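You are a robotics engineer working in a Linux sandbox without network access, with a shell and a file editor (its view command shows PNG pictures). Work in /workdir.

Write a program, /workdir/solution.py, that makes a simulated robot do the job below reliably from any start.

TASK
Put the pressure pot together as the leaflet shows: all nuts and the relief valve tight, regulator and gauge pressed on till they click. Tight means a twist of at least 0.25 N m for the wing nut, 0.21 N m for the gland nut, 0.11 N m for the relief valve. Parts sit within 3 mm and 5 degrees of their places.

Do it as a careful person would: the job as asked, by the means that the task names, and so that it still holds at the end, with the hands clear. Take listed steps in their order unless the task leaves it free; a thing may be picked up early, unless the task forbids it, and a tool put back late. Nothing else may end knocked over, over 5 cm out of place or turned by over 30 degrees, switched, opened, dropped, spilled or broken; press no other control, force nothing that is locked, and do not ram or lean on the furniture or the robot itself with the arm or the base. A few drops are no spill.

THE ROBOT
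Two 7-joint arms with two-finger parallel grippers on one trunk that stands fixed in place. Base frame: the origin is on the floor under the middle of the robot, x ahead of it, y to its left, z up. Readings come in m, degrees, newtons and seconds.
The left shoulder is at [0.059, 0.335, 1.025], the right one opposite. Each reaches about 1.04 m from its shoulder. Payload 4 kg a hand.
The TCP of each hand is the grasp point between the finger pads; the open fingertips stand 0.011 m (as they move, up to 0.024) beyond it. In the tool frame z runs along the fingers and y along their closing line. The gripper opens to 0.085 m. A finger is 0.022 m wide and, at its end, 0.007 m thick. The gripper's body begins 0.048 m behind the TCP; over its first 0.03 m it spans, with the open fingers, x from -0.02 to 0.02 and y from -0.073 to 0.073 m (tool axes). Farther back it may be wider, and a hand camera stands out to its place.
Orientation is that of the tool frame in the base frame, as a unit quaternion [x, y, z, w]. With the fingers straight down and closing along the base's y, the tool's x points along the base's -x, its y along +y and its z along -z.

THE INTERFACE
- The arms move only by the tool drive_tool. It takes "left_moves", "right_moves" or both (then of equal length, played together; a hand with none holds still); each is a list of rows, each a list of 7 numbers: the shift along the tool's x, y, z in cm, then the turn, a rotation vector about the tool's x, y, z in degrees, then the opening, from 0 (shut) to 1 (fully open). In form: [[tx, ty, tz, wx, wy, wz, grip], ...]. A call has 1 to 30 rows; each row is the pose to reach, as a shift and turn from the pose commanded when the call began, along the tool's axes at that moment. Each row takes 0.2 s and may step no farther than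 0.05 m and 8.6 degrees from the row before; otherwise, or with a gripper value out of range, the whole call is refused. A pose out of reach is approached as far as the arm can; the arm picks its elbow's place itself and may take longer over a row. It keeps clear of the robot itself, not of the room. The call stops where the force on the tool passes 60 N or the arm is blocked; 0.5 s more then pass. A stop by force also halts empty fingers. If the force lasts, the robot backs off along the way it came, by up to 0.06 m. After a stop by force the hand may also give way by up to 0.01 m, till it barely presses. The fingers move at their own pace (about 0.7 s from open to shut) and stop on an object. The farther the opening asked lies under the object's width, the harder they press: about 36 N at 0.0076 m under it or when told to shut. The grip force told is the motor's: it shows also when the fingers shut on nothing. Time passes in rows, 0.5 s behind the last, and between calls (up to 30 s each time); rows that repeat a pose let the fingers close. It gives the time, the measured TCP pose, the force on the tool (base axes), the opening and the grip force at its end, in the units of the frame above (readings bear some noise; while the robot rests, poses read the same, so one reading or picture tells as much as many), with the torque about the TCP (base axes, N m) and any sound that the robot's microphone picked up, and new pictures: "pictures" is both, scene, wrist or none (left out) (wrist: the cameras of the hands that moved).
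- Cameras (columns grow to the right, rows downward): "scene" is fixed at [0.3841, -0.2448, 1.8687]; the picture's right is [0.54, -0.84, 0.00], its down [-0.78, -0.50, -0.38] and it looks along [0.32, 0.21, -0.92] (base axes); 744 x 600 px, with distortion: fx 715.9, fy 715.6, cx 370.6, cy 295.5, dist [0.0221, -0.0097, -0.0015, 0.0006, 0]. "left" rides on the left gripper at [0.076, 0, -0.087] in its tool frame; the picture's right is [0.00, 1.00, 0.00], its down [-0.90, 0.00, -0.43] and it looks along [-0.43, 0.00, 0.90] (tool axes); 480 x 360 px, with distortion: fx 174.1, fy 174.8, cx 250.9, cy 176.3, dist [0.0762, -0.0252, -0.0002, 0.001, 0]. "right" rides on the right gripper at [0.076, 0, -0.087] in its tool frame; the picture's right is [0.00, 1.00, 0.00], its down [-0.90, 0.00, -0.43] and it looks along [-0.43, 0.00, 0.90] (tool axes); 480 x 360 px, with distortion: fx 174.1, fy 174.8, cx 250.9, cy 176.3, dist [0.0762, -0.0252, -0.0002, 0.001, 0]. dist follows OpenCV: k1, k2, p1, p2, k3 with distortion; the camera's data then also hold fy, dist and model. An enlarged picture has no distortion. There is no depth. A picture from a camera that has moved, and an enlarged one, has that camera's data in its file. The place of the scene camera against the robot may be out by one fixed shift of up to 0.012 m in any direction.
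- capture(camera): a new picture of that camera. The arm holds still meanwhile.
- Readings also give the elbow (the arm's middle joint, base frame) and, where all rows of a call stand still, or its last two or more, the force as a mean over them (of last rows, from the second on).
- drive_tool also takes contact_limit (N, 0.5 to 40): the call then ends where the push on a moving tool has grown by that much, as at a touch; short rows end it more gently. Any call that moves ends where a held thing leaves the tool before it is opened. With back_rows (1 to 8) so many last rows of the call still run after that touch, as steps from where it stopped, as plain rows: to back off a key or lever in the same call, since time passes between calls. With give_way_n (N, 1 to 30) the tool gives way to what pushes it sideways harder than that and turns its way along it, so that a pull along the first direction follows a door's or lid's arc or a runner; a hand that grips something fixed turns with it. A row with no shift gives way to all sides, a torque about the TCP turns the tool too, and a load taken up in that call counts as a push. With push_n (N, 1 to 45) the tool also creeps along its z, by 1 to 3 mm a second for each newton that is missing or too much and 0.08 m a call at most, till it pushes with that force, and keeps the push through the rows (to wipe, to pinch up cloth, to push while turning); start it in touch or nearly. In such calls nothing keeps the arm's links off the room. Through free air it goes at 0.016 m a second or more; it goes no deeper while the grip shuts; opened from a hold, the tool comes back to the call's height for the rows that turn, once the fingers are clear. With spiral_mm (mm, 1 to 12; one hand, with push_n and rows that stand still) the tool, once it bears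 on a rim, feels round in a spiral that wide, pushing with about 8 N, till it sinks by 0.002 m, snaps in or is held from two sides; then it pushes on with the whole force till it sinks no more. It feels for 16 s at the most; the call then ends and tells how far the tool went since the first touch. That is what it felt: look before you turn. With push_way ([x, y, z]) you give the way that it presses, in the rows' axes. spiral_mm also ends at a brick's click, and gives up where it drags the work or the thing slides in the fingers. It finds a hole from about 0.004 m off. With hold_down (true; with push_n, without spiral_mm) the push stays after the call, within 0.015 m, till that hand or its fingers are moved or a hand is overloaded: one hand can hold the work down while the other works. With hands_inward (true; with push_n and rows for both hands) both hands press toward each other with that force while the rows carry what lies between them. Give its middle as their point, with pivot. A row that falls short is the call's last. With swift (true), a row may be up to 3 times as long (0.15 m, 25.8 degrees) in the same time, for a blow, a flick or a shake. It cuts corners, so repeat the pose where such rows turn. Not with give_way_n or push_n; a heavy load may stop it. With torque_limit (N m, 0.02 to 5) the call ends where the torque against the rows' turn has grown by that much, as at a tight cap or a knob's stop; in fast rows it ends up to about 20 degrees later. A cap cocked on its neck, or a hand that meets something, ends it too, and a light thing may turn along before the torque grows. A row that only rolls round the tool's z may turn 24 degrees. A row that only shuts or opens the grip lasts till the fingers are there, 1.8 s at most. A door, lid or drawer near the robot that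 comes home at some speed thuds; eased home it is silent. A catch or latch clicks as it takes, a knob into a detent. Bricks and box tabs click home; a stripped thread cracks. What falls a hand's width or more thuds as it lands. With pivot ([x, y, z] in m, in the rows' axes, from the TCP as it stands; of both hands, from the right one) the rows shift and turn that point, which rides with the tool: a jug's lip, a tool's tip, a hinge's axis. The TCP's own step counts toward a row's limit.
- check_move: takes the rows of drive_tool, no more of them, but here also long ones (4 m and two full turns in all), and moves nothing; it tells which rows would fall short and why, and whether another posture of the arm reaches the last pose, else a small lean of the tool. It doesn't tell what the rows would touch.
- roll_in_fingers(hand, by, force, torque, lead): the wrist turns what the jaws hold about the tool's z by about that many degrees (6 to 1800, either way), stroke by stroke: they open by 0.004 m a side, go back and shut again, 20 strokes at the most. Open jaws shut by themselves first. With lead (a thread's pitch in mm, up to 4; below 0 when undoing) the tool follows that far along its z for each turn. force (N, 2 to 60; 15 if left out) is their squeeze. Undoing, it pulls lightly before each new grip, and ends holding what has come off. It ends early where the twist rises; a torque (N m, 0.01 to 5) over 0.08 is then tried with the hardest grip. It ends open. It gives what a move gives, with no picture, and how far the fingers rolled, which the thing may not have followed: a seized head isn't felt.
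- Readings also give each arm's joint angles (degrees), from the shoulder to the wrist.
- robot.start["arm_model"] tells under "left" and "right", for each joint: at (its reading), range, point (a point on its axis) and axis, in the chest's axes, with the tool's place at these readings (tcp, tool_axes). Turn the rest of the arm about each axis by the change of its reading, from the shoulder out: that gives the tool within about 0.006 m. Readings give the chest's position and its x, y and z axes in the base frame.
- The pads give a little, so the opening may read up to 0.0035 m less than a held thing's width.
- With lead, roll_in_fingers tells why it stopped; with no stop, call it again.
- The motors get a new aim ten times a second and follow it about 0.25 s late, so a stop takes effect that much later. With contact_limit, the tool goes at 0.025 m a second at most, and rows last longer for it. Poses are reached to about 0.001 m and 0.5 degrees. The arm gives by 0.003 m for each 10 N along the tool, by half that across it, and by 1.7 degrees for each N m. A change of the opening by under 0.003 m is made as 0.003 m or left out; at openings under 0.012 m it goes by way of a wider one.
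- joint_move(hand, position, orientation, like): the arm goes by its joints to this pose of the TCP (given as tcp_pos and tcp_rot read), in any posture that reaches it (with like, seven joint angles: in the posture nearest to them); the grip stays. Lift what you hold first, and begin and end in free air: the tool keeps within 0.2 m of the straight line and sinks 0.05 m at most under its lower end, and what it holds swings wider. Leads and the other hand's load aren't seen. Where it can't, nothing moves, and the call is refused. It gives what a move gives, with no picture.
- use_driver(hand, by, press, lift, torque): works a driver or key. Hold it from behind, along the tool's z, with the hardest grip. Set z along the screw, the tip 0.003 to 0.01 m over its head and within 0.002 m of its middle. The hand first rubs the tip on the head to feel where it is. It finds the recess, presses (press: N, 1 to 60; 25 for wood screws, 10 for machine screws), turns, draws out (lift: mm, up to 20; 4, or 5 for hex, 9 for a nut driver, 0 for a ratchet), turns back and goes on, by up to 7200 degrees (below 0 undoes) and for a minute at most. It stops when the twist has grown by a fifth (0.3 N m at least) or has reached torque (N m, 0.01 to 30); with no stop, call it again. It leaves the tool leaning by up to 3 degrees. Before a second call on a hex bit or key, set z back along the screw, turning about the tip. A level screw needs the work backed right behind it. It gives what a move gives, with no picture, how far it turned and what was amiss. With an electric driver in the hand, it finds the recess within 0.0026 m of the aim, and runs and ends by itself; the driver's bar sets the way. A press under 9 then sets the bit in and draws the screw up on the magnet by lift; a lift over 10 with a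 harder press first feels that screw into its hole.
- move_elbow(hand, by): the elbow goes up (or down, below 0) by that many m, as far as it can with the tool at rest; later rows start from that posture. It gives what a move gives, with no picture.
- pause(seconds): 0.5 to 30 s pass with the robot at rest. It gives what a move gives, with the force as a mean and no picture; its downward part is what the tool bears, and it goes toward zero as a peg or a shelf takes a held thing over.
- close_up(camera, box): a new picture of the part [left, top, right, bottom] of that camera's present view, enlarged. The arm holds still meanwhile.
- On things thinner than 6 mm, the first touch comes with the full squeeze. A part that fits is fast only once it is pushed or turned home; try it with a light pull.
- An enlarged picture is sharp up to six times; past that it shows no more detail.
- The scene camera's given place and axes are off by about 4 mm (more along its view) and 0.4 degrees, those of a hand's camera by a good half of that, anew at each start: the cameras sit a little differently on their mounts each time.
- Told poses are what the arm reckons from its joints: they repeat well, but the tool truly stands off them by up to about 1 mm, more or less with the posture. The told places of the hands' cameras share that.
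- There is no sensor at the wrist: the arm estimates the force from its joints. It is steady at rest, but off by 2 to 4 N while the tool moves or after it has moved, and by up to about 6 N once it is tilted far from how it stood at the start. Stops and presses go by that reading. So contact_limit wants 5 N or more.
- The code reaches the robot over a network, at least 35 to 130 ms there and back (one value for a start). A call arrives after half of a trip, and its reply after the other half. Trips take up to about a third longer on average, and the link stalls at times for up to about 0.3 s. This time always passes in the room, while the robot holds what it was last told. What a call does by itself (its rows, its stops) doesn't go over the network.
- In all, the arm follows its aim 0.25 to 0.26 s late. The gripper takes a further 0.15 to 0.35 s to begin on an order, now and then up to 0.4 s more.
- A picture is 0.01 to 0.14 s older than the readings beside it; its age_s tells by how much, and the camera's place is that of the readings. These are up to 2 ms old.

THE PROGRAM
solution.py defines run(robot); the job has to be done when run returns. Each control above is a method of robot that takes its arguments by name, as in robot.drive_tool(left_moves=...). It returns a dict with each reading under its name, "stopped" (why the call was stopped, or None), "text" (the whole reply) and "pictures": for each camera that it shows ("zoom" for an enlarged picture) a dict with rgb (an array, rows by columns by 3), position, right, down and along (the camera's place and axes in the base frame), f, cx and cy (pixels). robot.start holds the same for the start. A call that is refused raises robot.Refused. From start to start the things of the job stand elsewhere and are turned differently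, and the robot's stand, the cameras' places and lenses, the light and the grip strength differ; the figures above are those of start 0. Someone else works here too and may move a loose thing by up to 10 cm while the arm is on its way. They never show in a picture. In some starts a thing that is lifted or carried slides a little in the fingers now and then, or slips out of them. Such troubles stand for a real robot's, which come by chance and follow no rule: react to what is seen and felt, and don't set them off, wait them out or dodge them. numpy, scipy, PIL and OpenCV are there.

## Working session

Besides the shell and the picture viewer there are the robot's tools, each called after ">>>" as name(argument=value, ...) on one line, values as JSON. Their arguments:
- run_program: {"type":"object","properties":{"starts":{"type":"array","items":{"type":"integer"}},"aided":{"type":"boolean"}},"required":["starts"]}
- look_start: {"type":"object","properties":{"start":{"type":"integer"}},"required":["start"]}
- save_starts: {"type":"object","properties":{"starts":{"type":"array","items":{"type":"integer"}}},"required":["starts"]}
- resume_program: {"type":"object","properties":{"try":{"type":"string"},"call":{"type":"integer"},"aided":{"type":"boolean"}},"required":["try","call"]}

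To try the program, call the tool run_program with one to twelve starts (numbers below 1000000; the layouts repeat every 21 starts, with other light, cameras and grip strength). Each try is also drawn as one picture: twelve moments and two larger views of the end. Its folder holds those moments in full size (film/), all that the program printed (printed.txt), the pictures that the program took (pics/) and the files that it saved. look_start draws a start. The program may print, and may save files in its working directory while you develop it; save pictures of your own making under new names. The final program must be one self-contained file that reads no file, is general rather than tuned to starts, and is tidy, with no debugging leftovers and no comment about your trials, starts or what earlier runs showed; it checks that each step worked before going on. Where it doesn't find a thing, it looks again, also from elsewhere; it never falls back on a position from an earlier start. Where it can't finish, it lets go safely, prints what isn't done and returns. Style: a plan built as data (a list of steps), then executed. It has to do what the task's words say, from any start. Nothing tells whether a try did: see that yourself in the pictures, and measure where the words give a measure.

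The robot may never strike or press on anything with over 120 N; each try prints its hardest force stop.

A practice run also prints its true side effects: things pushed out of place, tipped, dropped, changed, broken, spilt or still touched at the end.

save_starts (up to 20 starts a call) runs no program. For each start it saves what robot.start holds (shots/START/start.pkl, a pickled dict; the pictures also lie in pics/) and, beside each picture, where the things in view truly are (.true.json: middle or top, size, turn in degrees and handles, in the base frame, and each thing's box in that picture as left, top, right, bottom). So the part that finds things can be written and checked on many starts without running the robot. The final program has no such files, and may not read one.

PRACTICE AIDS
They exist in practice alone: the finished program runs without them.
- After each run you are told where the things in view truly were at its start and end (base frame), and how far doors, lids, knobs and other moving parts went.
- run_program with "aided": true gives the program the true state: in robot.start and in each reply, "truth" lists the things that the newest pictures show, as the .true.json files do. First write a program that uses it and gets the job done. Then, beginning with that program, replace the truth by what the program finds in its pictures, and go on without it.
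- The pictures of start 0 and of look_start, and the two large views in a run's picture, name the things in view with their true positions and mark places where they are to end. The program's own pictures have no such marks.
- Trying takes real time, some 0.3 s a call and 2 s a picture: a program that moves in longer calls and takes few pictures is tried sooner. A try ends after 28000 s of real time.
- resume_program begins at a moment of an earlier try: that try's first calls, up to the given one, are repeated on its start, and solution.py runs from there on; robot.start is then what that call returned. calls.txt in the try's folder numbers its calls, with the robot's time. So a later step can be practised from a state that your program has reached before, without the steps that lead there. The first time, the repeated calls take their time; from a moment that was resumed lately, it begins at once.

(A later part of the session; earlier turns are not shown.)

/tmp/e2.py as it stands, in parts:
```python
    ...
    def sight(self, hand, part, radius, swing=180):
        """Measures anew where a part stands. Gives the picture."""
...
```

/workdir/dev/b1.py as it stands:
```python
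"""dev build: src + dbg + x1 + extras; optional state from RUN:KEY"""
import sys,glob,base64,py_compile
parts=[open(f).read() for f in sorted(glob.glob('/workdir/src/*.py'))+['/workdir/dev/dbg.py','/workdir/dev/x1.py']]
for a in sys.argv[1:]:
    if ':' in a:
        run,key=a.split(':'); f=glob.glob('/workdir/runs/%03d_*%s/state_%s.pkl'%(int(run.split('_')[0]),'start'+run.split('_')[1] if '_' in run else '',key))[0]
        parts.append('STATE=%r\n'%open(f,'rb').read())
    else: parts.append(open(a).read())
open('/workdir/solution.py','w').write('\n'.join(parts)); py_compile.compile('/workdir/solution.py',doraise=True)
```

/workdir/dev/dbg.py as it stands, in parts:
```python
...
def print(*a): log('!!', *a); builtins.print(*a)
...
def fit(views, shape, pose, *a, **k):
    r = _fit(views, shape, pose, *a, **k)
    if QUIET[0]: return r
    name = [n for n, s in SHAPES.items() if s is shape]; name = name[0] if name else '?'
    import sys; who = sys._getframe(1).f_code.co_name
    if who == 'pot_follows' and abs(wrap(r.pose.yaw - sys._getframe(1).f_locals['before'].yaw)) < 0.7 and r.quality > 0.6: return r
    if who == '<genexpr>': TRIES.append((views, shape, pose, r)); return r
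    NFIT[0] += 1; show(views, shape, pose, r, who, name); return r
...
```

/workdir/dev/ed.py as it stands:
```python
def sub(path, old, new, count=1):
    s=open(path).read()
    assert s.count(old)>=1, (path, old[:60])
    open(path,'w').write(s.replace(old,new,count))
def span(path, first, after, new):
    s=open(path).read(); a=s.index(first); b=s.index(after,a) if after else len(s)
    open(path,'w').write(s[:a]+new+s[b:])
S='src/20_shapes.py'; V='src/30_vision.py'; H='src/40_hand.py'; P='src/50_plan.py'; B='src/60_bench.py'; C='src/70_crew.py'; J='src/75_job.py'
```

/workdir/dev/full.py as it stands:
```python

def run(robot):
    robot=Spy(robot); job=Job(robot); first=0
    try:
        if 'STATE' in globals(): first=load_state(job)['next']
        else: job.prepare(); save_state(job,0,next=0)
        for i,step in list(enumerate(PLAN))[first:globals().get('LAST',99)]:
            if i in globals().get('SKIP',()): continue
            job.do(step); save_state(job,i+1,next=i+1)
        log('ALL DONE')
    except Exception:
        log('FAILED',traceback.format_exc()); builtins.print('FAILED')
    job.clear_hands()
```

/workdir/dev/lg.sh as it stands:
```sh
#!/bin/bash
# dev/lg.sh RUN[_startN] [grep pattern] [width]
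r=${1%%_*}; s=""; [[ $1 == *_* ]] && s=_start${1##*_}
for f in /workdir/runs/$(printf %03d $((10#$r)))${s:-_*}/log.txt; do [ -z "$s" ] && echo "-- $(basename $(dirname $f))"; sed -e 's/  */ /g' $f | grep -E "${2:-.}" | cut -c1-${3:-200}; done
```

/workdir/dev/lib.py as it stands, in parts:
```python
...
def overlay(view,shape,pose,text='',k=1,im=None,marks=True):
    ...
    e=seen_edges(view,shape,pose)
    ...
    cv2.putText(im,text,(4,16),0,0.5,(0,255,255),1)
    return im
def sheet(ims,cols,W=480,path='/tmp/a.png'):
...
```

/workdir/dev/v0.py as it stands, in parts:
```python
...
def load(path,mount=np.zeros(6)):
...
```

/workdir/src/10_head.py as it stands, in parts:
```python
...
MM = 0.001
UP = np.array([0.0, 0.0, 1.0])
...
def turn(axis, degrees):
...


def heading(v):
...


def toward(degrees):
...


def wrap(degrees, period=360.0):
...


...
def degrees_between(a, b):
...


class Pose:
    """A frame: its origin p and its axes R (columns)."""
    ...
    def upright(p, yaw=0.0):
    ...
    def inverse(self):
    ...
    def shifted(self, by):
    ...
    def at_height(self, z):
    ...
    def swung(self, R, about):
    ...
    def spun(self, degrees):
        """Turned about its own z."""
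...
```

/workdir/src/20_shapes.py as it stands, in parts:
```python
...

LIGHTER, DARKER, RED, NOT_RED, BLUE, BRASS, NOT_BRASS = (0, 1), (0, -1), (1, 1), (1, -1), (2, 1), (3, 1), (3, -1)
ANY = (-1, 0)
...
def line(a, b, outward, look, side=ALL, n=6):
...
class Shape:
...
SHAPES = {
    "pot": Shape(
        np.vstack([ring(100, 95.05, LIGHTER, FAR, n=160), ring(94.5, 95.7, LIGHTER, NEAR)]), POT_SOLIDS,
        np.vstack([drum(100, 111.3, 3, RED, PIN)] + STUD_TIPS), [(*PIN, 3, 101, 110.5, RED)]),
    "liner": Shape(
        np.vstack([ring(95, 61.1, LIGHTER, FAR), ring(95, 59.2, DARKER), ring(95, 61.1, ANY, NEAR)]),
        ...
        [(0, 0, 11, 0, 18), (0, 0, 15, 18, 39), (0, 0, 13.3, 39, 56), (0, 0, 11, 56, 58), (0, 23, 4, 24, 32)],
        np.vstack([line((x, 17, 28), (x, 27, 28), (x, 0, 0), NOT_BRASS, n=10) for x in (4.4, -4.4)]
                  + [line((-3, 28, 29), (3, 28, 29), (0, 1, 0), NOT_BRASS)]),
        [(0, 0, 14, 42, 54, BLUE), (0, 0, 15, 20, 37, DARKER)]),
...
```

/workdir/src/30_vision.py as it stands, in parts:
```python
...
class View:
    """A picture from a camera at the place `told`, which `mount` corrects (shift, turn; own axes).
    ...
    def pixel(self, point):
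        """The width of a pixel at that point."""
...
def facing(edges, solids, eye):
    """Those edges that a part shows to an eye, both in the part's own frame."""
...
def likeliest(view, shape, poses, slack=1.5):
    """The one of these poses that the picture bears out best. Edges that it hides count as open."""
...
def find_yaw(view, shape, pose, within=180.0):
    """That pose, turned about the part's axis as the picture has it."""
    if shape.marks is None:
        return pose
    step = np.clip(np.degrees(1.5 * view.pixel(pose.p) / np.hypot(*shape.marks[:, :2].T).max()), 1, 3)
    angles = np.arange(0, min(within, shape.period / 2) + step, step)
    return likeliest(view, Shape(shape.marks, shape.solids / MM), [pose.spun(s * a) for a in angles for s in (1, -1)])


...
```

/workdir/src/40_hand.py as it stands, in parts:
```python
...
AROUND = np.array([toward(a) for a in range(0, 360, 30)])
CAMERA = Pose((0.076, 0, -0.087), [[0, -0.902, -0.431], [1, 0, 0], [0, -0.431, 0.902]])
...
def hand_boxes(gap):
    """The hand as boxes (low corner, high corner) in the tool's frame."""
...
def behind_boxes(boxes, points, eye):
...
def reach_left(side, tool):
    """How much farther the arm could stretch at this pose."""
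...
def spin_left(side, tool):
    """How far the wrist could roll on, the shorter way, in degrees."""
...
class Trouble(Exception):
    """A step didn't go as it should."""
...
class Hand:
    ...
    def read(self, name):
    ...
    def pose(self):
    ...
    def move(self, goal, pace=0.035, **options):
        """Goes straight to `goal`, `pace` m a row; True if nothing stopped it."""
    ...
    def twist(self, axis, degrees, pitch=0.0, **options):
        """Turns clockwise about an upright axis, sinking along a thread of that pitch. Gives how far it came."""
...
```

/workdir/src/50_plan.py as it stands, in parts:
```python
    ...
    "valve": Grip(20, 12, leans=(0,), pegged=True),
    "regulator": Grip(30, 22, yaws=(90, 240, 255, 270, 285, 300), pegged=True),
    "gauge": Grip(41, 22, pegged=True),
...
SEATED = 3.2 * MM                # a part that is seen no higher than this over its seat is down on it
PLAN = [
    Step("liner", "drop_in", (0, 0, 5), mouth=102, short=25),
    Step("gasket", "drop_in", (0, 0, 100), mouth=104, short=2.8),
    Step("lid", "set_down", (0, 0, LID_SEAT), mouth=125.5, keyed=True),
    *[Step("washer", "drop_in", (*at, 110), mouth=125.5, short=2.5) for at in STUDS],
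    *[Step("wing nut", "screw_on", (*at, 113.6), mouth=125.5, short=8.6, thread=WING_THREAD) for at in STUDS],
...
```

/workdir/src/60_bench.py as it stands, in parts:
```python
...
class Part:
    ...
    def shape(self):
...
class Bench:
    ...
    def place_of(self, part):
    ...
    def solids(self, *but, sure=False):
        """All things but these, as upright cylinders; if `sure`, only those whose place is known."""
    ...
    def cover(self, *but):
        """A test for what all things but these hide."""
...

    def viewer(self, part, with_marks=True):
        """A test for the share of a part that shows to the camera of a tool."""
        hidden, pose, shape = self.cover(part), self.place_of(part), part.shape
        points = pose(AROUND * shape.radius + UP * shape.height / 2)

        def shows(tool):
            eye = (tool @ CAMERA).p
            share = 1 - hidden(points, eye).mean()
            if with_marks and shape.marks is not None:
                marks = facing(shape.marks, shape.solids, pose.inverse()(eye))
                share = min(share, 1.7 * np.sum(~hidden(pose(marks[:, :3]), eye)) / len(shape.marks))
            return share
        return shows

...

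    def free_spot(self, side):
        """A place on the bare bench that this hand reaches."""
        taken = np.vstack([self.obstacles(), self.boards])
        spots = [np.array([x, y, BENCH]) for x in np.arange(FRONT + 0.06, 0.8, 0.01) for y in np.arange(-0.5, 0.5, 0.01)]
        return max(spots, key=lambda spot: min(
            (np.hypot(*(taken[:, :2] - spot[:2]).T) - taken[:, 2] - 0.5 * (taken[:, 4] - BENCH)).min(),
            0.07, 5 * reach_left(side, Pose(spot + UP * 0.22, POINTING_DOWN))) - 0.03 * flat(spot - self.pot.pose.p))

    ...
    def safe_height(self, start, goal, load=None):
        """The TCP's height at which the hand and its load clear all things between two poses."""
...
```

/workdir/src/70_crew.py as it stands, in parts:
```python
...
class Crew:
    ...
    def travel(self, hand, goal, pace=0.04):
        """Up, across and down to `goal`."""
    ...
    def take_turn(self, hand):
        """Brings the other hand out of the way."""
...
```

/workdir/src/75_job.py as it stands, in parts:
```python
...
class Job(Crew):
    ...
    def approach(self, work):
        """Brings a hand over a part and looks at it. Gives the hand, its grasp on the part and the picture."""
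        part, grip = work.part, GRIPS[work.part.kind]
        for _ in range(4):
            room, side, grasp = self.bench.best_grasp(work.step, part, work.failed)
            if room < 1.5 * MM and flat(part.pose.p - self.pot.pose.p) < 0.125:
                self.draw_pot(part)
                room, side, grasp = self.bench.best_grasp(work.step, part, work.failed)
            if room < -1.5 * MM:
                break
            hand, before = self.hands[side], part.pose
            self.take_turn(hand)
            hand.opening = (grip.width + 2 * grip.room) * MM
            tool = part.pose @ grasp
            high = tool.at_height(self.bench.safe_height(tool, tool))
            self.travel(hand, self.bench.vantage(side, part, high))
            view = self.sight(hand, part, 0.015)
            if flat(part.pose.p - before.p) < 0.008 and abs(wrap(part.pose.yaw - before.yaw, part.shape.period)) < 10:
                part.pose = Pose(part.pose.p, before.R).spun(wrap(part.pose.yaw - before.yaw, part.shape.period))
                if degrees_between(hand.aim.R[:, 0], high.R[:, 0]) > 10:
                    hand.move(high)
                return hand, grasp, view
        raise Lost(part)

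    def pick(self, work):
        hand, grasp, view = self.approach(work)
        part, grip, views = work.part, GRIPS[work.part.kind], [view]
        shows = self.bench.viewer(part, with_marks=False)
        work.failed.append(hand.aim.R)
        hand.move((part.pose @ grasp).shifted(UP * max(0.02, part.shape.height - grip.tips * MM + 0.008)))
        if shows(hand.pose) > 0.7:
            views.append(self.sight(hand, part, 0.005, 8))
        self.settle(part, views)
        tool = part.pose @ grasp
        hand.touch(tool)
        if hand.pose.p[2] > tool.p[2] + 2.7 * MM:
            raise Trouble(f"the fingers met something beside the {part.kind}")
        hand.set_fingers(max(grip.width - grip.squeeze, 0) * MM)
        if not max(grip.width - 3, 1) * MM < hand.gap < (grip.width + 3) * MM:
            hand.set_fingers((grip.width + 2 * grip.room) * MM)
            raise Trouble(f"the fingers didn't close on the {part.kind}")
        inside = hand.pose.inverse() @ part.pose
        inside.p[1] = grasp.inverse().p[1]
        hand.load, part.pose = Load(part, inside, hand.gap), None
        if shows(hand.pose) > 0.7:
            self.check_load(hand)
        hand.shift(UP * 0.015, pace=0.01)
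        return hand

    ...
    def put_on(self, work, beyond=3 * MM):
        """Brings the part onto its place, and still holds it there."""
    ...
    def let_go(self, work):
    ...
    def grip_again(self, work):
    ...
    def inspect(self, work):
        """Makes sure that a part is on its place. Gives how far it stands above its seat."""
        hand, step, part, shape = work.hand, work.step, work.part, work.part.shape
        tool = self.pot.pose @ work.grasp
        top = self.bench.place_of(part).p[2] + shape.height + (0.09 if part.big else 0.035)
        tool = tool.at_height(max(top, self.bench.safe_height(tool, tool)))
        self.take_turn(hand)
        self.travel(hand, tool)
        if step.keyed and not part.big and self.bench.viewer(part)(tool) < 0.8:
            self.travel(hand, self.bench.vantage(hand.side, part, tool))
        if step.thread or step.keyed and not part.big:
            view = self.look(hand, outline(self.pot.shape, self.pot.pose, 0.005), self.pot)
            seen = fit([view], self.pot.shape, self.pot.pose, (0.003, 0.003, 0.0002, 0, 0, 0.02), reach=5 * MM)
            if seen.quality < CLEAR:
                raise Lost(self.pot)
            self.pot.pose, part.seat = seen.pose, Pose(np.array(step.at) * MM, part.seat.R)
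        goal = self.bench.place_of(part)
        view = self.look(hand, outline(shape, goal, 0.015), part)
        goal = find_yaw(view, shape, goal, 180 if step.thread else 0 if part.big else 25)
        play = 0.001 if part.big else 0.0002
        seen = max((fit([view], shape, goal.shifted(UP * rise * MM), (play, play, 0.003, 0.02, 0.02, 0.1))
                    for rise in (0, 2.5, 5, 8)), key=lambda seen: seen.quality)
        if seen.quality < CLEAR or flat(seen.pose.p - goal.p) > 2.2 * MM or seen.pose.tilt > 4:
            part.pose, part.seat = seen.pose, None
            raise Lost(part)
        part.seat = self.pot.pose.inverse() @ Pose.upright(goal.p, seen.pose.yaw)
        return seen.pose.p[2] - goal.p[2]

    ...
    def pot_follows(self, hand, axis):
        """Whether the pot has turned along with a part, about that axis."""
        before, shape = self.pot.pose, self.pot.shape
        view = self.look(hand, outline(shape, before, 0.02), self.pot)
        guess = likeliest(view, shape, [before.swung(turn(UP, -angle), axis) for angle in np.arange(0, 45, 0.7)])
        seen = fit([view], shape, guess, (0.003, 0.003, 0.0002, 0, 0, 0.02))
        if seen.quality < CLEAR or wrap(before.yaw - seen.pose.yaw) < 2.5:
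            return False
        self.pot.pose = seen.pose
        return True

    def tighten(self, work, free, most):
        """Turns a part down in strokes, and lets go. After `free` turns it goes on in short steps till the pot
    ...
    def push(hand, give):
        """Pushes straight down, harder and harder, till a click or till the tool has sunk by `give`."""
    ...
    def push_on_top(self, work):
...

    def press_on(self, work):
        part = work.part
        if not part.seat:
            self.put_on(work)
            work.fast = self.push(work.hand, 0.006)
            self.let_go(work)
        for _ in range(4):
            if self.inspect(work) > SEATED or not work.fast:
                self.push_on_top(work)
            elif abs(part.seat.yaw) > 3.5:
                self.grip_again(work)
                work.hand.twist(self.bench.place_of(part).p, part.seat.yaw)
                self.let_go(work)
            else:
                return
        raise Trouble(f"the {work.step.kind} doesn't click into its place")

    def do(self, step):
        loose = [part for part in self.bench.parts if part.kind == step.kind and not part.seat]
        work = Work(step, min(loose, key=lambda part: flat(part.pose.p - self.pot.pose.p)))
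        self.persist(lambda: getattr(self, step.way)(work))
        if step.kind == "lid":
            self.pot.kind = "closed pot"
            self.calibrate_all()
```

>>> resume_program(try="028_start100", call=651, aided=true)

```text
start 100: the program ran to its end; ended at 1583 s after 209 calls; force stops 0; side effects: none; picture: runs/029_start100/film.png
truly, at the start (base frame, m): pressure pot middle [0.714, -0.023, 0.803], turned -95.0 degrees; pot liner middle [0.743, -0.218, 0.787], turned -87.0 degrees; lid gasket middle [0.758, -0.423, 0.754], turned -73.0 degrees; pot lid middle [0.799, 0.267, 0.757], turned -91.0 degrees; pick-up tube middle [0.57, 0.37, 0.824], turned -81.0 degrees; clamp washer middle [0.559, -0.184, 0.758], turned -96.0 degrees; clamp washer middle [0.552, -0.249, 0.758], turned -96.0 degrees; clamp washer middle [0.545, -0.314, 0.758], turned -96.0 degrees; wing nut middle [0.614, -0.19, 0.758], turned -96.0 degrees; wing nut middle [0.606, -0.255, 0.758], turned -96.0 degrees; wing nut middle [0.599, -0.32, 0.758], turned -96.0 degrees; gland nut middle [0.581, 0.308, 0.756], turned -81.0 degrees; relief valve middle [0.589, 0.257, 0.766], turned -81.0 degrees; air regulator middle [0.597, 0.209, 0.777], turned -81.0 degrees; air gauge middle [0.607, 0.143, 0.766], turned -81.0 degrees; nut board middle [0.58, -0.252, 0.748], turned -96.0 degrees
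truly, at the end (base frame, m): pressure pot middle [0.57, 0.011, 0.803], turned -125.0 degrees; pot lid middle [0.571, 0.01, 0.861], turned -125.0 degrees; pick-up tube middle [0.57, 0.011, 0.832], turned -131.0 degrees; clamp washer middle [0.639, -0.037, 0.852], turned -114.0 degrees; clamp washer middle [0.578, 0.094, 0.852], turned -95.0 degrees; clamp washer middle [0.496, -0.023, 0.852], turned -89.0 degrees; wing nut middle [0.638, -0.036, 0.864], turned 170.0 degrees; wing nut middle [0.578, 0.094, 0.864], turned -128.0 degrees; wing nut middle [0.495, -0.024, 0.864], turned -150.0 degrees; gland nut middle [0.571, 0.01, 0.878], turned -16.0 degrees; relief valve middle [0.533, 0.037, 0.876], turned -41.0 degrees; air regulator middle [0.617, 0.033, 0.887], turned -133.0 degrees; air gauge middle [0.568, -0.034, 0.876], turned -125.0 degrees; fittings block middle [0.59, 0.252, 0.762], turned -81.0 degrees; nut board middle [0.58, -0.252, 0.748], turned -96.0 degrees
```

```bash
cd /workdir; dev/lg.sh 29 | sed -n 1,48p | cut -c1-150; echo ...; dev/lg.sh 29 "^>|!!|pot_follows|TRUE |inspect|ALL|FAIL" 150 | tail -22; dev/lg.sh 29 | grep -B9 "> inspect wing" | cut -c1-140
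```

```text
-- 029_start100
> press_on regulator
> inspect regulator
 #5 t1133 l n1 (582.6 32.4 963.9) yaw64.2 ln0.3 F -1 -0 2 Mz -0.15 gap37.6/0 q56,83 
 #6 t1134 l n1 (611.5 37.4 963.9) yaw64.2 ln0.3 F -0 -1 1 Mz -0.12 gap37.6/0 q48,85 
 #7 t1136 l n8 (612.6 38.2 964.1) yaw19.1 ln0.3 F 0 1 4 Mz -0.05 gap37.6/0 q48,126 
 fit1 inspect closed pot (573.7 13.5 740.1) yaw -25.8 tilt 0.0 q0.87 d-0.3-0.6+0.1 TRUE-0.7+1.5-0.1 y-0 t0
 tries 0.57 0.57 0.57 0.56
 fit2 inspect regulator (612.0 37.3 858.7) yaw -47.6 tilt 0.4 q0.57 d+0.1+0.0+0.6 TRUE+0.5+0.3-0.7 y+15 t1
> grip_again regulator
 #11 t1140 l n8 (611.5 37.1 964.7) yaw64.2 ln0.2 F 0 -1 2 Mz -0.13 gap37.6/0 q48,84 
 #12 t1141 l n1 (612.4 37.3 934.1) yaw64.1 ln0.2 F -0 -2 1 Mz -0.15 gap37.6/0 q52,84 
 #13 t1143 l n1 con=7 (611.4 37.7 904.1) yaw64.1 ln0.1 F -1 -1 2 Mz -0.10 gap37.6/0 q55,85 
 #14 t1144 l n1 (612.2 37.0 904.7) yaw64.1 ln0.1 F 2 -2 3 Mz -0.07 gap29.6/38 q55,85 
 #15 t1146 l n3 (612.4 38.9 904.6) yaw85.9 ln0.3 F -0 2 3 Mz -0.31 gap29.6/38 q55,65 
 #16 t1147 l n1 (611.4 37.3 903.9) yaw86.0 ln0.3 F -1 1 2 Mz -0.08 gap36.8/0 q56,65 
> inspect regulator
 #17 t1148 l n2 (611.8 37.8 964.4) yaw86.0 ln0.3 F 1 0 1 Mz 0.05 gap36.8/0 q48,65 
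 #18 t1149 l n1 (611.9 37.8 964.0) yaw86.0 ln0.3 F 0 -0 1 Mz 0.03 gap36.8/0 q48,65 
 fit3 inspect closed pot (573.8 14.3 740.2) yaw -25.6 tilt 0.0 q0.90 d+0.1+0.8+0.2 TRUE-0.8+0.7-0.2 y-0 t0
 tries 0.70 0.70 0.70 0.30
 fit4 inspect regulator (612.0 38.2 857.7) yaw -25.4 tilt 0.8 q0.70 d+0.2-0.0-0.5 TRUE+0.5-0.6+0.3 y-8 t1
 TRUE regulator [([0.616, 0.043, 0.887], -123.0, 1, [0.858, 0.916])]
> screw_on wing nut
> pick wing nut
 #22 t1155 l n14 (359.6 429.8 1030.5) yaw180.0 ln0.3 F -1 -1 3 Mz -0.03 gap36.8/0 q108,20 
 #23 t1158 r n14 (604.1 -256.6 834.3) yaw-90.2 ln0.2 F -1 1 -1 Mz 0.05 gap27.2/0 q81,73 
 scan 0.89
 fit5 locate wing nut (606.1 -255.9 748.6) yaw -4.9 tilt 0.0 q0.79 d+0.2+0.5+1.1 TRUE-0.1+0.9-0.6 y-1 t0
 #26 t1161 r n1 (606.5 -256.0 800.9) yaw-94.8 ln0.4 F 0 0 -0 Mz 0.06 gap27.2/0 q82,69 
 scan 0.93
 fit6 locate wing nut (606.3 -255.7 748.9) yaw -6.5 tilt 0.0 q0.85 d+0.2-0.1+0.3 TRUE-0.3+0.7-0.9 y+1 t0
 fit7 settle wing nut (606.2 -256.0 748.3) yaw -6.5 tilt 0.0 q0.81 d-0.1-0.4-0.6 TRUE-0.2+1.0-0.3 y+1 t0
 fit8 settle wing nut (606.3 -256.2 748.0) yaw -6.5 tilt 0.0 q0.87 d+0.0-0.2+0.0 TRUE-0.3+1.2-0.0 y+1 t0
 #29 t1164 r n1 con=7 (606.6 -256.2 776.5) yaw-96.3 ln0.3 F 2 1 -2 Mz 0.04 gap27.2/0 q83,67 
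 #30 t1165 r n1 (606.5 -256.2 776.3) yaw-96.3 ln0.3 F 2 1 -2 Mz 0.05 gap16.8/38 q83,67 
 tries 0.78 0.78 0.78
 fit9 check_load wing nut (606.7 -256.2 748.1) yaw -6.6 tilt 0.0 q0.78 d+0.2+0.1+0.0 TRUE+0.3+1.2-0.1 y+1 t0
 #33 t1168 r n2 (606.4 -256.2 791.2) yaw-96.3 ln0.3 F 0 -0 -3 Mz -0.23 gap16.8/38 q82,68 
> line_up right wing nut
 #34 t1170 r n8 (605.8 -256.5 964.5) yaw-96.5 ln0.3 F 0 0 -0 Mz -0.07 gap16.8/38 q70,70 
 #35 t1174 r n14 (580.7 76.5 964.4) yaw-55.1 ln0.2 F 1 -1 -1 Mz 0.07 gap16.8/38 q32,81 
 tries 0.68
 fit10 check_load wing nut (580.7 76.4 936.0) yaw 34.5 tilt 0.1 q0.68 d-0.0-0.1+0.0 TRUE-0.7+0.6-0.0 y+1 t0
 #38 t1176 r n2 (581.2 76.3 919.1) yaw-55.2 ln0.2 F -0 0 1 Mz 0.12 gap16.8/38 q39,80 
 tries 0.61
 fit11 check_load wing nut (581.5 76.4 891.0) yaw 34.7 tilt 0.1 q0.61 d+0.0-0.1+0.0 TRUE-0.5+0.6-0.0 y+0 t0
 fit12 sight_seat closed pot (573.7 14.1 740.2) yaw -25.6 tilt 0.0 q0.87 d-0.1-0.2+0.0 TRUE-0.7+0.9-0.2 y-0 t0
...
 fit3 inspect closed pot (573.8 14.3 740.2) yaw -25.6 tilt 0.0 q0.90 d+0.1+0.8+0.2 TRUE-0.8+0.7-0.2 y-0 t0
 fit4 inspect regulator (612.0 38.2 857.7) yaw -25.4 tilt 0.8 q0.70 d+0.2-0.0-0.5 TRUE+0.5-0.6+0.3 y-8 t1
 TRUE regulator [([0.616, 0.043, 0.887], -123.0, 1, [0.858, 0.916])]
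> screw_on wing nut
> pick wing nut
> line_up right wing nut
> tighten wing nut 
 fit14 pot_follows closed pot (569.3 12.0 740.2) yaw -29.2 tilt 0.0 q0.65 d-0.3-1.8-0.0 TRUE-0.3+1.0-0.2 y-2 t0
> inspect wing nut
 fit15 inspect closed pot (569.4 11.8 740.1) yaw -30.9 tilt 0.0 q0.91 d+0.0-0.2-0.1 TRUE-0.4+1.2-0.1 y-0 t0
 fit16 inspect wing nut (570.7 94.9 854.2) yaw -34.4 tilt 0.7 q0.84 d+0.0+0.1+0.6 TRUE-0.7+1.1-0.2 y+0 t0
 TRUE pot [([0.569, 0.013, 0.803], -121.0, 0, [0.74, 0.865])]
> screw_on wing nut
> pick wing nut
> line_up right wing nut
> tighten wing nut 
 fit26 pot_follows closed pot (571.5 9.2 739.9) yaw -33.9 tilt 0.0 q0.68 d+0.5+0.6-0.2 TRUE-1.5+1.8+0.1 y-1 t0
> inspect wing nut
 fit27 inspect closed pot (570.9 9.2 739.7) yaw -35.4 tilt 0.0 q0.90 d-0.6-0.0-0.2 TRUE-0.9+1.8+0.3 y+0 t0
 fit28 inspect wing nut (495.4 -25.2 854.5) yaw -59.7 tilt 0.8 q0.83 d+0.0+0.1+1.2 TRUE-0.4+1.2-0.5 y-0 t0
 TRUE pot [([0.57, 0.011, 0.803], -125.0, 0, [0.74, 0.865])]
ALL DONE
 #91 t1344 r n23 (566.8 97.0 881.9) yaw-55.3 ln0.5 F -0 1 -2 Mz 0.08 gap46.4/0 q43,77 
 #92 t1345 r n1 (567.2 96.7 882.3) yaw-55.5 ln0.4 F 2 1 -2 Mz -0.06 gap16.4/38 q44,77 
 #93 t1346 r n3 (567.1 96.8 882.3) yaw-75.0 ln0.4 F 1 -0 0 Mz 0.20 gap16.8/38 q44,59 
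 #96 t1349 r n3 (567.1 96.5 882.2) yaw-94.9 ln0.4 F 1 -1 -1 Mz 0.44 gap16.8/38 q44,40 
 #99 t1352 r n3 (567.1 96.6 882.2) yaw-114.6 ln0.4 F 0 0 -1 Mz 0.52 gap16.8/38 q44,22 
 #102 t1355 r n3 (566.9 96.7 882.2) yaw-134.5 ln0.4 F 1 2 -0 Mz 0.58 gap17.2/38 q44,4 
 #105 t1358 r n3 (570.2 94.9 882.4) yaw-154.7 ln0.4 F 3 -2 -1 Mz 0.64 gap17.2/37 q44,-15 
 fit14 pot_follows closed pot (569.3 12.0 740.2) yaw -29.2 tilt 0.0 q0.65 d-0.3-1.8-0.0 TRUE-0.3+1.0-0.2 y-2 t0
 #108 t1361 r n1 (567.3 96.9 882.3) yaw-155.3 ln0.4 F 1 -1 -1 Mz 0.06 gap46.0/0 q44,-16 
> inspect wing nut
--
 #184 t1556 r n1 (496.8 -28.5 882.1) yaw-61.3 ln0.2 F 4 1 -2 Mz 0.07 gap16.8/38 q82,69 
 #185 t1558 r n3 (496.9 -28.8 882.1) yaw-81.2 ln0.3 F 0 -1 -1 Mz 0.03 gap16.4/38 q82,53 
 #188 t1560 r n3 (496.9 -28.5 882.0) yaw-100.8 ln0.4 F 3 0 -0 Mz 0.03 gap16.4/38 q82,36 
 #191 t1563 r n3 (496.9 -28.3 882.0) yaw-120.9 ln0.5 F 3 0 -1 Mz 0.11 gap16.8/38 q82,19 
 #194 t1566 r n3 (496.7 -28.5 882.0) yaw-140.7 ln0.5 F 2 -0 -1 Mz 0.37 gap16.8/38 q83,3 
 #197 t1569 r n3 (496.6 -28.6 881.9) yaw-160.2 ln0.5 F -0 -1 -0 Mz 0.51 gap16.8/38 q83,-14 
 #200 t1572 r n3 (495.4 -25.1 881.8) yaw-179.8 ln0.6 F 0 2 -1 Mz 0.74 gap17.2/38 q83,-31 
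 fit26 pot_follows closed pot (571.5 9.2 739.9) yaw -33.9 tilt 0.0 q0.68 d+0.5+0.6-0.2 TRUE-1.5+1.8+0.1 y-1 t0
 #203 t1576 r n1 (495.3 -25.1 881.8) yaw179.7 ln0.7 F 2 0 -1 Mz 0.10 gap46.0/0 q84,-32 
> inspect wing nut
```

```bash
cd /workdir; cat >> dev/lib.py <<'EOF'
def looks(run):
    for f in sorted(glob.glob('/workdir/runs/%s/looks.pkl'%run)):
        with open(f,'rb') as h:
            while True:
                try: d=pickle.load(h)
                except Exception: break
                d['run']=f.split('/')[-2]; yield d
def lview(d):
    pic=dict(d['pic']); pic['rgb']=cv2.imdecode(np.frombuffer(d['jpg'],np.uint8),1)[...,::-1].copy()
    back=Pose(*d['tool']).inverse(); boxes=hand_boxes(d['gap'])[:10]+np.array([-1,1])[:,None]*1.2*MM
    return View(pic,Pose(*d['told']),d['mount'],lambda p,e: behind_boxes(boxes,back(p),back(e)))
def tpose(name,t):
    p=np.array(t['centre']); p[2]=t['foot_top_z'][0]; yaw=t['yaw']+90
    if name=='regulator': p-=toward(yaw+90)*0.0065
    return Pose.upright(p,yaw)
EOF
cat > /tmp/r1.py <<'EOF'
exec(open('/workdir/dev/lib.py').read())
sh=SHAPES['regulator']; ims=[]
for run in ('028*','029*'):
  for d in looks(run):
    ts=d['truth'].get('air regulator')
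    if not ts or 'candidates' in d['who']: continue
    tp_=tpose('regulator',ts[0]); v=lview(d)
    if v.pixel(tp_.p)>0.0005 or not v.shows(tp_(np.array([[0,0.03,0.028],[0,0,0.058]]))).all(): continue
    az=wrap(heading(tp_.inverse()(v.eye))-90)
    g=fit([v],sh.plain,tp_,(0.002,0.002,0.0002,0,0,0)).pose
    s=fit([v],sh,find_yaw(v,sh,g,180),(0.002,0.002,0.0002,0,0,0.1))
    share=len(facing(sh.marks,sh.solids,tp_.inverse()(v.eye)))/len(sh.marks)
    print(d['run'][-3:],d['who'][1][:10],'az%4.0f share %.2f err %+5.1f q%.2f'%(az,share,wrap(s.pose.yaw-tp_.yaw),s.quality),end=' | ')
    ims.append((az,overlay(v,sh,g,'%s az%.0f'%(d['run'][-3:],az))))
ims.sort(key=lambda x:abs(x[0])); sel=[ims[int(i)][1] for i in np.linspace(0,len(ims)-1,9)]
sheet(sel,3,400)
EOF
python3 /tmp/r1.py | fold -w 220
```

```text
100 sight az 172 share 0.42 err  +1.1 q0.71 | 100 sight az-179 share 0.00 err -24.6 q0.77 | 100 g az-179 share 0.00 err  -0.0 q0.84 | 100 g az-173 share 0.00 err  +0.0 q0.77 | 100 inspect az-173 share 0.00 err -21.4 q0.5
8 | 101 sight az 179 share 0.00 err +16.8 q0.74 | 101 sight az-164 share 0.08 err +36.0 q0.73 | 101 sight az-145 share 0.50 err +57.6 q0.73 | 101 sight az-180 share 0.00 err +25.2 q0.70 | 101 sight az-155 share 0.35 err 
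+49.3 q0.71 | 101 sight az-132 share 0.69 err +22.8 q0.73 | 101 sight az-180 share 0.00 err +25.2 q0.70 | 101 sight az-156 share 0.27 err +49.2 q0.72 | 101 sight az-132 share 0.73 err +30.4 q0.74 | 101 sight az-151 share
 0.38 err +52.7 q0.71 | 101 sight az-129 share 0.65 err +32.3 q0.74 | 101 sight az-150 share 0.42 err +53.2 q0.70 | 102 sight az 166 share 0.00 err  +8.6 q0.68 | 102 sight az-170 share 0.00 err +32.1 q0.68 | 102 sight az
-147 share 0.46 err +11.0 q0.66 | 102 sight az 167 share 0.00 err  +9.6 q0.68 | 102 sight az-170 share 0.00 err +32.5 q0.69 | 102 sight az-146 share 0.46 err +57.2 q0.65 | 102 sight az 167 share 0.00 err  +9.4 q0.69 | 10
2 sight az-169 share 0.00 err +32.8 q0.69 | 102 sight az-146 share 0.50 err +13.0 q0.68 | 102 sight az-167 share 0.00 err +34.2 q0.69 | 102 sight az 170 share 0.00 err -32.8 q0.70 | 102 sight az -33 share 1.00 err +168.6
 q0.66 | 105 sight az-177 share 0.00 err -17.6 q0.76 | 105 sight az-159 share 0.23 err +41.9 q0.76 | 105 sight az-141 share 0.62 err +61.5 q0.77 | 105 sight az-180 share 0.00 err +26.2 q0.77 | 105 sight az-154 share 0.35
 err +51.1 q0.74 | 105 sight az-128 share 0.69 err +29.8 q0.77 | 105 sight az-180 share 0.00 err +17.9 q0.79 | 105 sight az-161 share 0.19 err +42.3 q0.76 | 105 sight az-141 share 0.62 err +59.0 q0.76 | 105 sight az-121 
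share 0.77 err +35.2 q0.80 | 105 sight az -99 share 0.88 err  -0.5 q0.85 | 105 sight az -77 share 0.85 err  -0.4 q0.83 | 107 sight az-167 share 0.08 err +35.1 q0.72 | 107 sight az-145 share 0.50 err +57.6 q0.74 | 107 sig
ht az-124 share 0.73 err +34.5 q0.75 | 107 sight az-167 share 0.04 err +35.0 q0.74 | 107 sight az-145 share 0.50 err +58.1 q0.75 | 107 sight az-124 share 0.73 err +34.3 q0.75 | 107 sight az-168 share 0.04 err +34.3 q0.75
 | 107 sight az-146 share 0.50 err +56.8 q0.75 | 107 sight az-169 share 0.00 err +33.8 q0.75 | 107 sight az-147 share 0.46 err +56.2 q0.75 | 107 sight az-125 share 0.73 err +34.1 q0.75 | 107 sight az-147 share 0.46 err +
55.5 q0.74 | 109 sight az 171 share 0.04 err +12.8 q0.75 | 109 sight az-170 share 0.00 err +33.4 q0.78 | 109 sight az-148 share 0.46 err +55.4 q0.78 | 109 sight az 170 share 0.00 err +12.2 q0.78 | 109 sight az-169 share 
0.00 err +33.9 q0.77 | 109 sight az-148 share 0.42 err +55.3 q0.76 | 109 sight az 169 share 0.00 err -33.6 q0.79 | 109 sight az -35 share 1.00 err +167.2 q0.72 | 109 sight az 167 share 0.04 err +10.4 q0.77 | 109 sight az
 -36 share 1.00 err +166.1 q0.73 | 109 sight az 165 share 0.04 err  +8.6 q0.77 | 109 sight az-172 share 0.00 err +31.4 q0.76 | 111 sight az 173 share 0.00 err -30.0 q0.75 | 111 sight az -29 share 1.00 err +127.8 q0.70 | 
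111 sight az -51 share 0.92 err +148.9 q0.77 | 111 sight az 174 share 0.00 err +13.9 q0.78 | 111 sight az-164 share 0.08 err +36.5 q0.75 | 111 sight az-141 share 0.62 err +16.0 q0.74 | 111 sight az 175 share 0.00 err +14
.5 q0.76 | 111 sight az -28 share 1.00 err +128.5 q0.69 | 111 sight az -50 share 0.92 err +151.0 q0.75 | 111 sight az -30 share 1.00 err +171.6 q0.70 | 111 sight az 174 share 0.00 err +14.7 q0.77 | 111 sight az-163 share
 0.08 err +36.3 q0.78 | 100 inspect az 142 share 0.62 err -14.5 q0.62 | 100 inspect az-151 share 0.38 err +52.0 q0.62 | 100 g az  69 share 0.81 err -141.2 q0.45 | 100 inspect az  22 share 1.00 err +165.8 q0.76 | 
```

View /tmp/a.png

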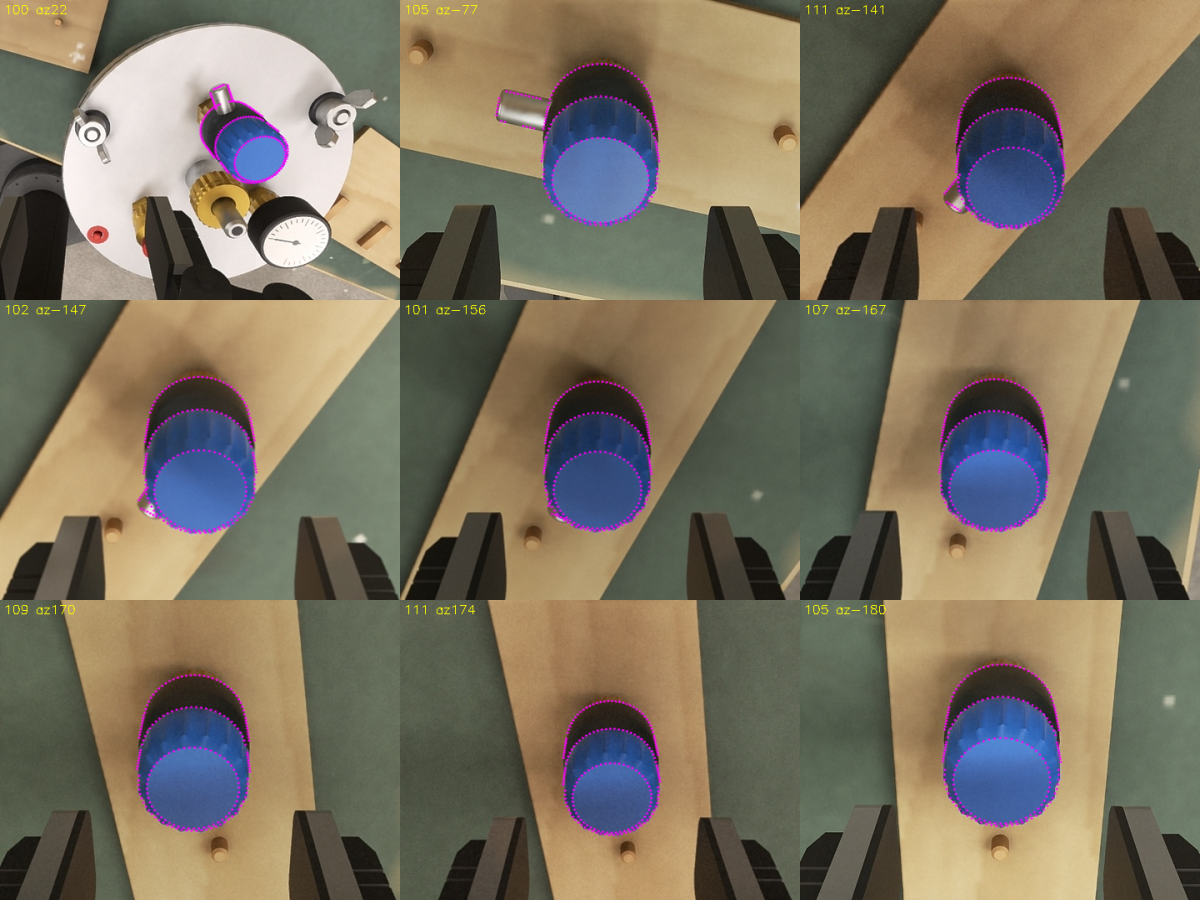

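```bash
cd /workdir; cat > /tmp/e4.py <<'EOF'
exec(open('dev/ed.py').read())
sub(S,'''        np.vstack([line((x, 17, 28), (x, 27, 28), (x, 0, 0), NOT_BRASS, n=10) for x in (4.4, -4.4)]
                  + [line((-3, 28, 29), (3, 28, 29), (0, 1, 0), NOT_BRASS)]),''','''        np.vstack([line((x, 18, 28), (x, 27, 28), (x, 0, 0), ANY, n=10) for x in (4.4, -4.4)]
                  + [line((-3, 28, 29), (3, 28, 29), (0, 1, 0), ANY, n=4)]),''')
sub(S,"LIGHTER, DARKER, RED, NOT_RED, BLUE, BRASS, NOT_BRASS = (0, 1), (0, -1), (1, 1), (1, -1), (2, 1), (3, 1), (3, -1)","LIGHTER, DARKER, RED, NOT_RED, BLUE, BRASS = (0, 1), (0, -1), (1, 1), (1, -1), (2, 1), (3, 1)")
sub(V,'''    return likeliest(view, Shape(shape.marks, shape.solids / MM), [pose''','''    stout = shape.solids / MM + np.outer(np.hypot(*shape.solids[:, :2].T) == 0, (0, 0, 2, 0, 0))
    return likeliest(view, Shape(shape.marks, stout), [pose''')
EOF
python3 /tmp/e4.py; sed -i 's/    print(d\[.run.\]/    if abs(az)<135: print(d["run"]/' /tmp/r1.py; python3 /tmp/r1.py | fold -w 220
```

```text
101 sight az-132 share 0.67 err  -1.0 q0.73 | 101 sight az-132 share 0.67 err  -1.0 q0.73 | 101 sight az-129 share 0.71 err  -1.0 q0.74 | 102 sight az -33 share 1.00 err  -0.1 q0.65 | 105 sight az-128 share 0.71 err  -1.
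3 q0.79 | 105 sight az-121 share 0.75 err  -1.4 q0.82 | 105 sight az -99 share 0.83 err  -1.7 q0.86 | 105 sight az -77 share 0.83 err  -1.8 q0.85 | 107 sight az-124 share 0.79 err  -0.7 q0.75 | 107 sight az-124 share 0.7
9 err  -0.8 q0.76 | 107 sight az-125 share 0.75 err  -0.9 q0.75 | 109 sight az -35 share 1.00 err  +0.1 q0.72 | 109 sight az -36 share 1.00 err  +0.4 q0.74 | 111 sight az -29 share 1.00 err  +0.4 q0.72 | 111 sight az -51
 share 0.92 err  -0.6 q0.76 | 111 sight az -28 share 1.00 err  +0.6 q0.70 | 111 sight az -50 share 0.92 err  -0.6 q0.73 | 111 sight az -30 share 1.00 err  +0.6 q0.70 | 100 g az  69 share 0.75 err +60.9 q0.53 | 100 inspec
t az  22 share 1.00 err  +0.2 q0.79 | 
```

```bash
cd /workdir; cat > /tmp/e5.py <<'EOF'
exec(open('dev/ed.py').read())
span(B,'    def viewer(','    def free_spot','''    def viewer(self, part):
        """A test for the share of a part that shows to the camera of a tool."""
        hidden = self.cover(part)
        points = self.place_of(part)(AROUND * part.shape.radius + UP * part.shape.height / 2)
        return lambda tool: 1 - hidden(points, (tool @ CAMERA).p).mean()

    def vantage(self, side, part, tool, overhead):
        """That pose of a tool, rolled no more than it takes to see the part well, if asked from `overhead`."""
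        shows = self.viewer(part)
        tools = [tool] + [tool.spun(roll) for roll in (45, -45, 90, -90, 135, -135, 180)]
        if overhead:
            tools = [tool.shifted((self.place_of(part).p - (tool @ CAMERA).p) * [1, 1, 0]) for tool in tools]
            tools = [tool.at_height(max(tool.p[2], self.safe_height(tool, tool))) for tool in tools]
        return max(tools, key=lambda tool: min(shows(tool), 0.9) * (min(spin_left(side, tool), reach_left(side, tool)) > 0))

''')
sub(P,'yaws=(90, 240, 255, 270, 285, 300)','yaws=(60, 75, 90, 105, 120, 240, 255, 270, 285, 300)')
sub(J,'''            self.travel(hand, self.bench.vantage(side, part, high))
''','''            vantage = self.bench.vantage(side, part, high, overhead=work.step.way == "press_on")
            self.travel(hand, vantage)
''')
sub(J,'''                if degrees_between(hand.aim.R[:, 0], high.R[:, 0]) > 10:
                    hand.move(high)
''','''                if vantage is not high:
                    self.travel(hand, high)
''')
sub(J,"self.bench.viewer(part, with_marks=False)","self.bench.viewer(part)")
sub(J,"views.append(self.sight(hand, part, 0.005, 8))","views.append(self.sight(hand, part, 0.005, 0))")
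sub(V,"angles = np.arange(0, min(within, shape.period / 2) + step, step)","angles = np.arange(0, min(within, shape.period / 2) + step / 2, step)")
sub(J,'''        if step.keyed and not part.big and self.bench.viewer(part)(tool) < 0.8:
            self.travel(hand, self.bench.vantage(hand.side, part, tool))
        if step.thread or step.keyed and not part.big:
''','''        if pressed and not work.fast:
            self.travel(hand, self.bench.vantage(hand.side, part, tool, overhead=True))
        if step.thread or pressed:
''')
sub(J,'''        tool = self.pot.pose @ work.grasp
        top =''','''        tool, pressed = self.pot.pose @ work.grasp, step.way == "press_on"
        top =''')
sub(J,"180 if step.thread else 0 if part.big else 25)","180 if step.thread else 45 if pressed and not work.fast else 0)")
span(J,'    def press_on(','    def do(','''    def press_on(self, work):
        """Sets the part on its pin, turns it to face right, since the click locks it, and presses it home."""
        part = work.part
        if not part.seat:
            self.put_on(work)
            self.let_go(work)
        pushed = False
        for _ in range(6):
            height, askew = self.inspect(work), part.seat.yaw
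            if work.fast and height < SEATED:
                return
            if pushed and abs(askew) < 3:
                self.push_on_top(work)
                continue
            self.grip_again(work)
            if abs(askew) > 1.5:
                work.hand.twist(self.bench.place_of(part).p, askew)
                part.seat = part.seat.spun(-askew)
            if abs(askew) < 5:
                work.fast, pushed = self.push(work.hand, 0.006), True
            self.let_go(work)
        raise Trouble(f"the {work.step.kind} doesn't click")

''')
sub(J,'''        guess = likeliest(view, shape, [before.swung(turn(UP, -angle), axis) for angle in np.arange(0, 45, 0.7)])
        seen = fit([view], shape, guess, (0.003, 0.003, 0.0002, 0, 0, 0.02))
''','''        give = (hand.pose.p - hand.aim.p) * [1, 1, 0]
        guess = likeliest(view, shape, [before] + [before.swung(turn(UP, -angle), axis).shifted(share * give)
                                                   for angle in np.arange(1, 45, 0.7) for share in (0, 1)])
        seen = fit([view], shape, guess, (0.003, 0.003, 0.0002, 0, 0, 0.03), reach=5 * MM)
''')
EOF
python3 /tmp/e5.py; cat > /tmp/t1.py <<'EOF'

_do = Job.do
def do(self, step):
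    _do(self, step)
    if step is PLAN[8]:
        w = FIRST[0]; w.fast = False
        self.take_turn(w.hand); self.grip_again(w); self.tighten(w, 0, 1); self.inspect(w)
Job.do = do
FIRST = []
_so = Job.screw_on
def screw_on(self, work):
    FIRST.append(work); return _so(self, work)
Job.screw_on = screw_on
EOF
python3 dev/b1.py /tmp/t1.py dev/full.py
```

```text
(no output)
```

>>> run_program(starts=[112,113], aided=true)

```text
start 112: the program ran to its end; ended at 996 s after 541 calls; force stops 0; side effects: none; picture: runs/030_start112/film.png
truly, at the start (base frame, m): pressure pot middle [0.755, 0.026, 0.803], turned -98.0 degrees; pot liner middle [0.746, -0.209, 0.787], turned -91.0 degrees; lid gasket middle [0.766, -0.397, 0.754], turned -107.0 degrees; pot lid middle [0.78, 0.272, 0.757], turned -95.0 degrees; pick-up tube middle [0.613, 0.431, 0.824], turned -97.0 degrees; clamp washer middle [0.552, -0.163, 0.758], turned -99.0 degrees; clamp washer middle [0.542, -0.228, 0.758], turned -99.0 degrees; clamp washer middle [0.531, -0.292, 0.758], turned -99.0 degrees; wing nut middle [0.607, -0.172, 0.758], turned -99.0 degrees; wing nut middle [0.596, -0.237, 0.758], turned -99.0 degrees; wing nut middle [0.585, -0.301, 0.758], turned -99.0 degrees; gland nut middle [0.605, 0.369, 0.756], turned -97.0 degrees; relief valve middle [0.598, 0.317, 0.766], turned -97.0 degrees; air regulator middle [0.592, 0.269, 0.777], turned -97.0 degrees; air gauge middle [0.583, 0.203, 0.766], turned -97.0 degrees; nut board middle [0.569, -0.232, 0.748], turned -99.0 degrees
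truly, at the end (base frame, m): pressure pot middle [0.609, 0.016, 0.803], turned -160.0 degrees; pot liner middle [0.609, 0.015, 0.792], turned -85.0 degrees; lid gasket middle [0.609, 0.017, 0.842], turned -117.0 degrees; pot lid middle [0.609, 0.016, 0.861], turned -160.0 degrees; pick-up tube middle [0.613, 0.431, 0.824], turned -97.0 degrees; clamp washer middle [0.637, -0.062, 0.852], turned -158.0 degrees; clamp washer middle [0.662, 0.079, 0.852], turned 76.0 degrees; clamp washer middle [0.528, 0.031, 0.852], turned -130.0 degrees; wing nut middle [0.637, -0.062, 0.864], turned 132.0 degrees; wing nut middle [0.662, 0.08, 0.864], turned -118.0 degrees; wing nut middle [0.527, 0.031, 0.864], turned -179.0 degrees; gland nut middle [0.605, 0.369, 0.756], turned -97.0 degrees; relief valve middle [0.598, 0.317, 0.766], turned -97.0 degrees; air regulator middle [0.592, 0.269, 0.777], turned -97.0 degrees; air gauge middle [0.583, 0.203, 0.766], turned -97.0 degrees; fittings block middle [0.597, 0.312, 0.762], turned -97.0 degrees
FAILED

start 113: the program ran to its end; ended at 1755 s after 1131 calls; force stops 0; side effects: pp gauge on the floor; picture: runs/030_start113/film.png
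truly, at the start (base frame, m): pressure pot middle [0.743, -0.023, 0.803], turned -87.0 degrees; pot liner middle [0.768, -0.204, 0.787], turned -87.0 degrees; lid gasket middle [0.787, -0.411, 0.754], turned -67.0 degrees; pot lid middle [0.747, 0.299, 0.757], turned -93.0 degrees; pick-up tube middle [0.579, 0.296, 0.824], turned -92.0 degrees; clamp washer middle [0.527, -0.168, 0.758], turned -88.0 degrees; clamp washer middle [0.529, -0.233, 0.758], turned -88.0 degrees; clamp washer middle [0.531, -0.298, 0.758], turned -88.0 degrees; wing nut middle [0.582, -0.166, 0.758], turned -88.0 degrees; wing nut middle [0.584, -0.231, 0.758], turned -88.0 degrees; wing nut middle [0.586, -0.296, 0.758], turned -88.0 degrees; gland nut middle [0.576, 0.233, 0.756], turned -92.0 degrees; relief valve middle [0.574, 0.181, 0.766], turned -92.0 degrees; air regulator middle [0.572, 0.132, 0.777], turned -92.0 degrees; air gauge middle [0.569, 0.066, 0.766], turned -92.0 degrees; fittings block middle [0.574, 0.176, 0.762], turned -92.0 degrees
truly, at the end (base frame, m): pressure pot middle [0.606, -0.058, 0.803], turned -123.0 degrees; pot liner middle [0.605, -0.059, 0.792], turned -45.0 degrees; lid gasket middle [0.605, -0.059, 0.842], turned -101.0 degrees; pot lid middle [0.606, -0.059, 0.861], turned -123.0 degrees; pick-up tube middle [0.606, -0.059, 0.832], turned -141.0 degrees; clamp washer middle [0.675, -0.103, 0.852], turned -48.0 degrees; clamp washer middle [0.61, 0.024, 0.852], turned -108.0 degrees; clamp washer middle [0.532, -0.097, 0.852], turned -105.0 degrees; wing nut middle [0.676, -0.103, 0.864], turned -92.0 degrees; wing nut middle [0.61, 0.025, 0.864], turned -112.0 degrees; wing nut middle [0.532, -0.096, 0.864], turned -107.0 degrees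; gland nut middle [0.606, -0.059, 0.878], turned -11.0 degrees; relief valve middle [0.568, -0.034, 0.876], turned -36.0 degrees; air regulator middle [0.572, 0.132, 0.777], turned -92.0 degrees; air gauge middle [0.262, -0.095, 0.018], turned 134.0 degrees; nut board middle [0.557, -0.232, 0.748], turned -88.0 degrees
trouble: the hand was stopped on its way
trouble: the hand was stopped on its way
trouble: can't find the gauge
trouble: can't find the gauge
trouble: can't find the gauge
trouble: can't find the gauge
trouble: can't find the gauge
trouble: can't find the gauge
FAILED
```

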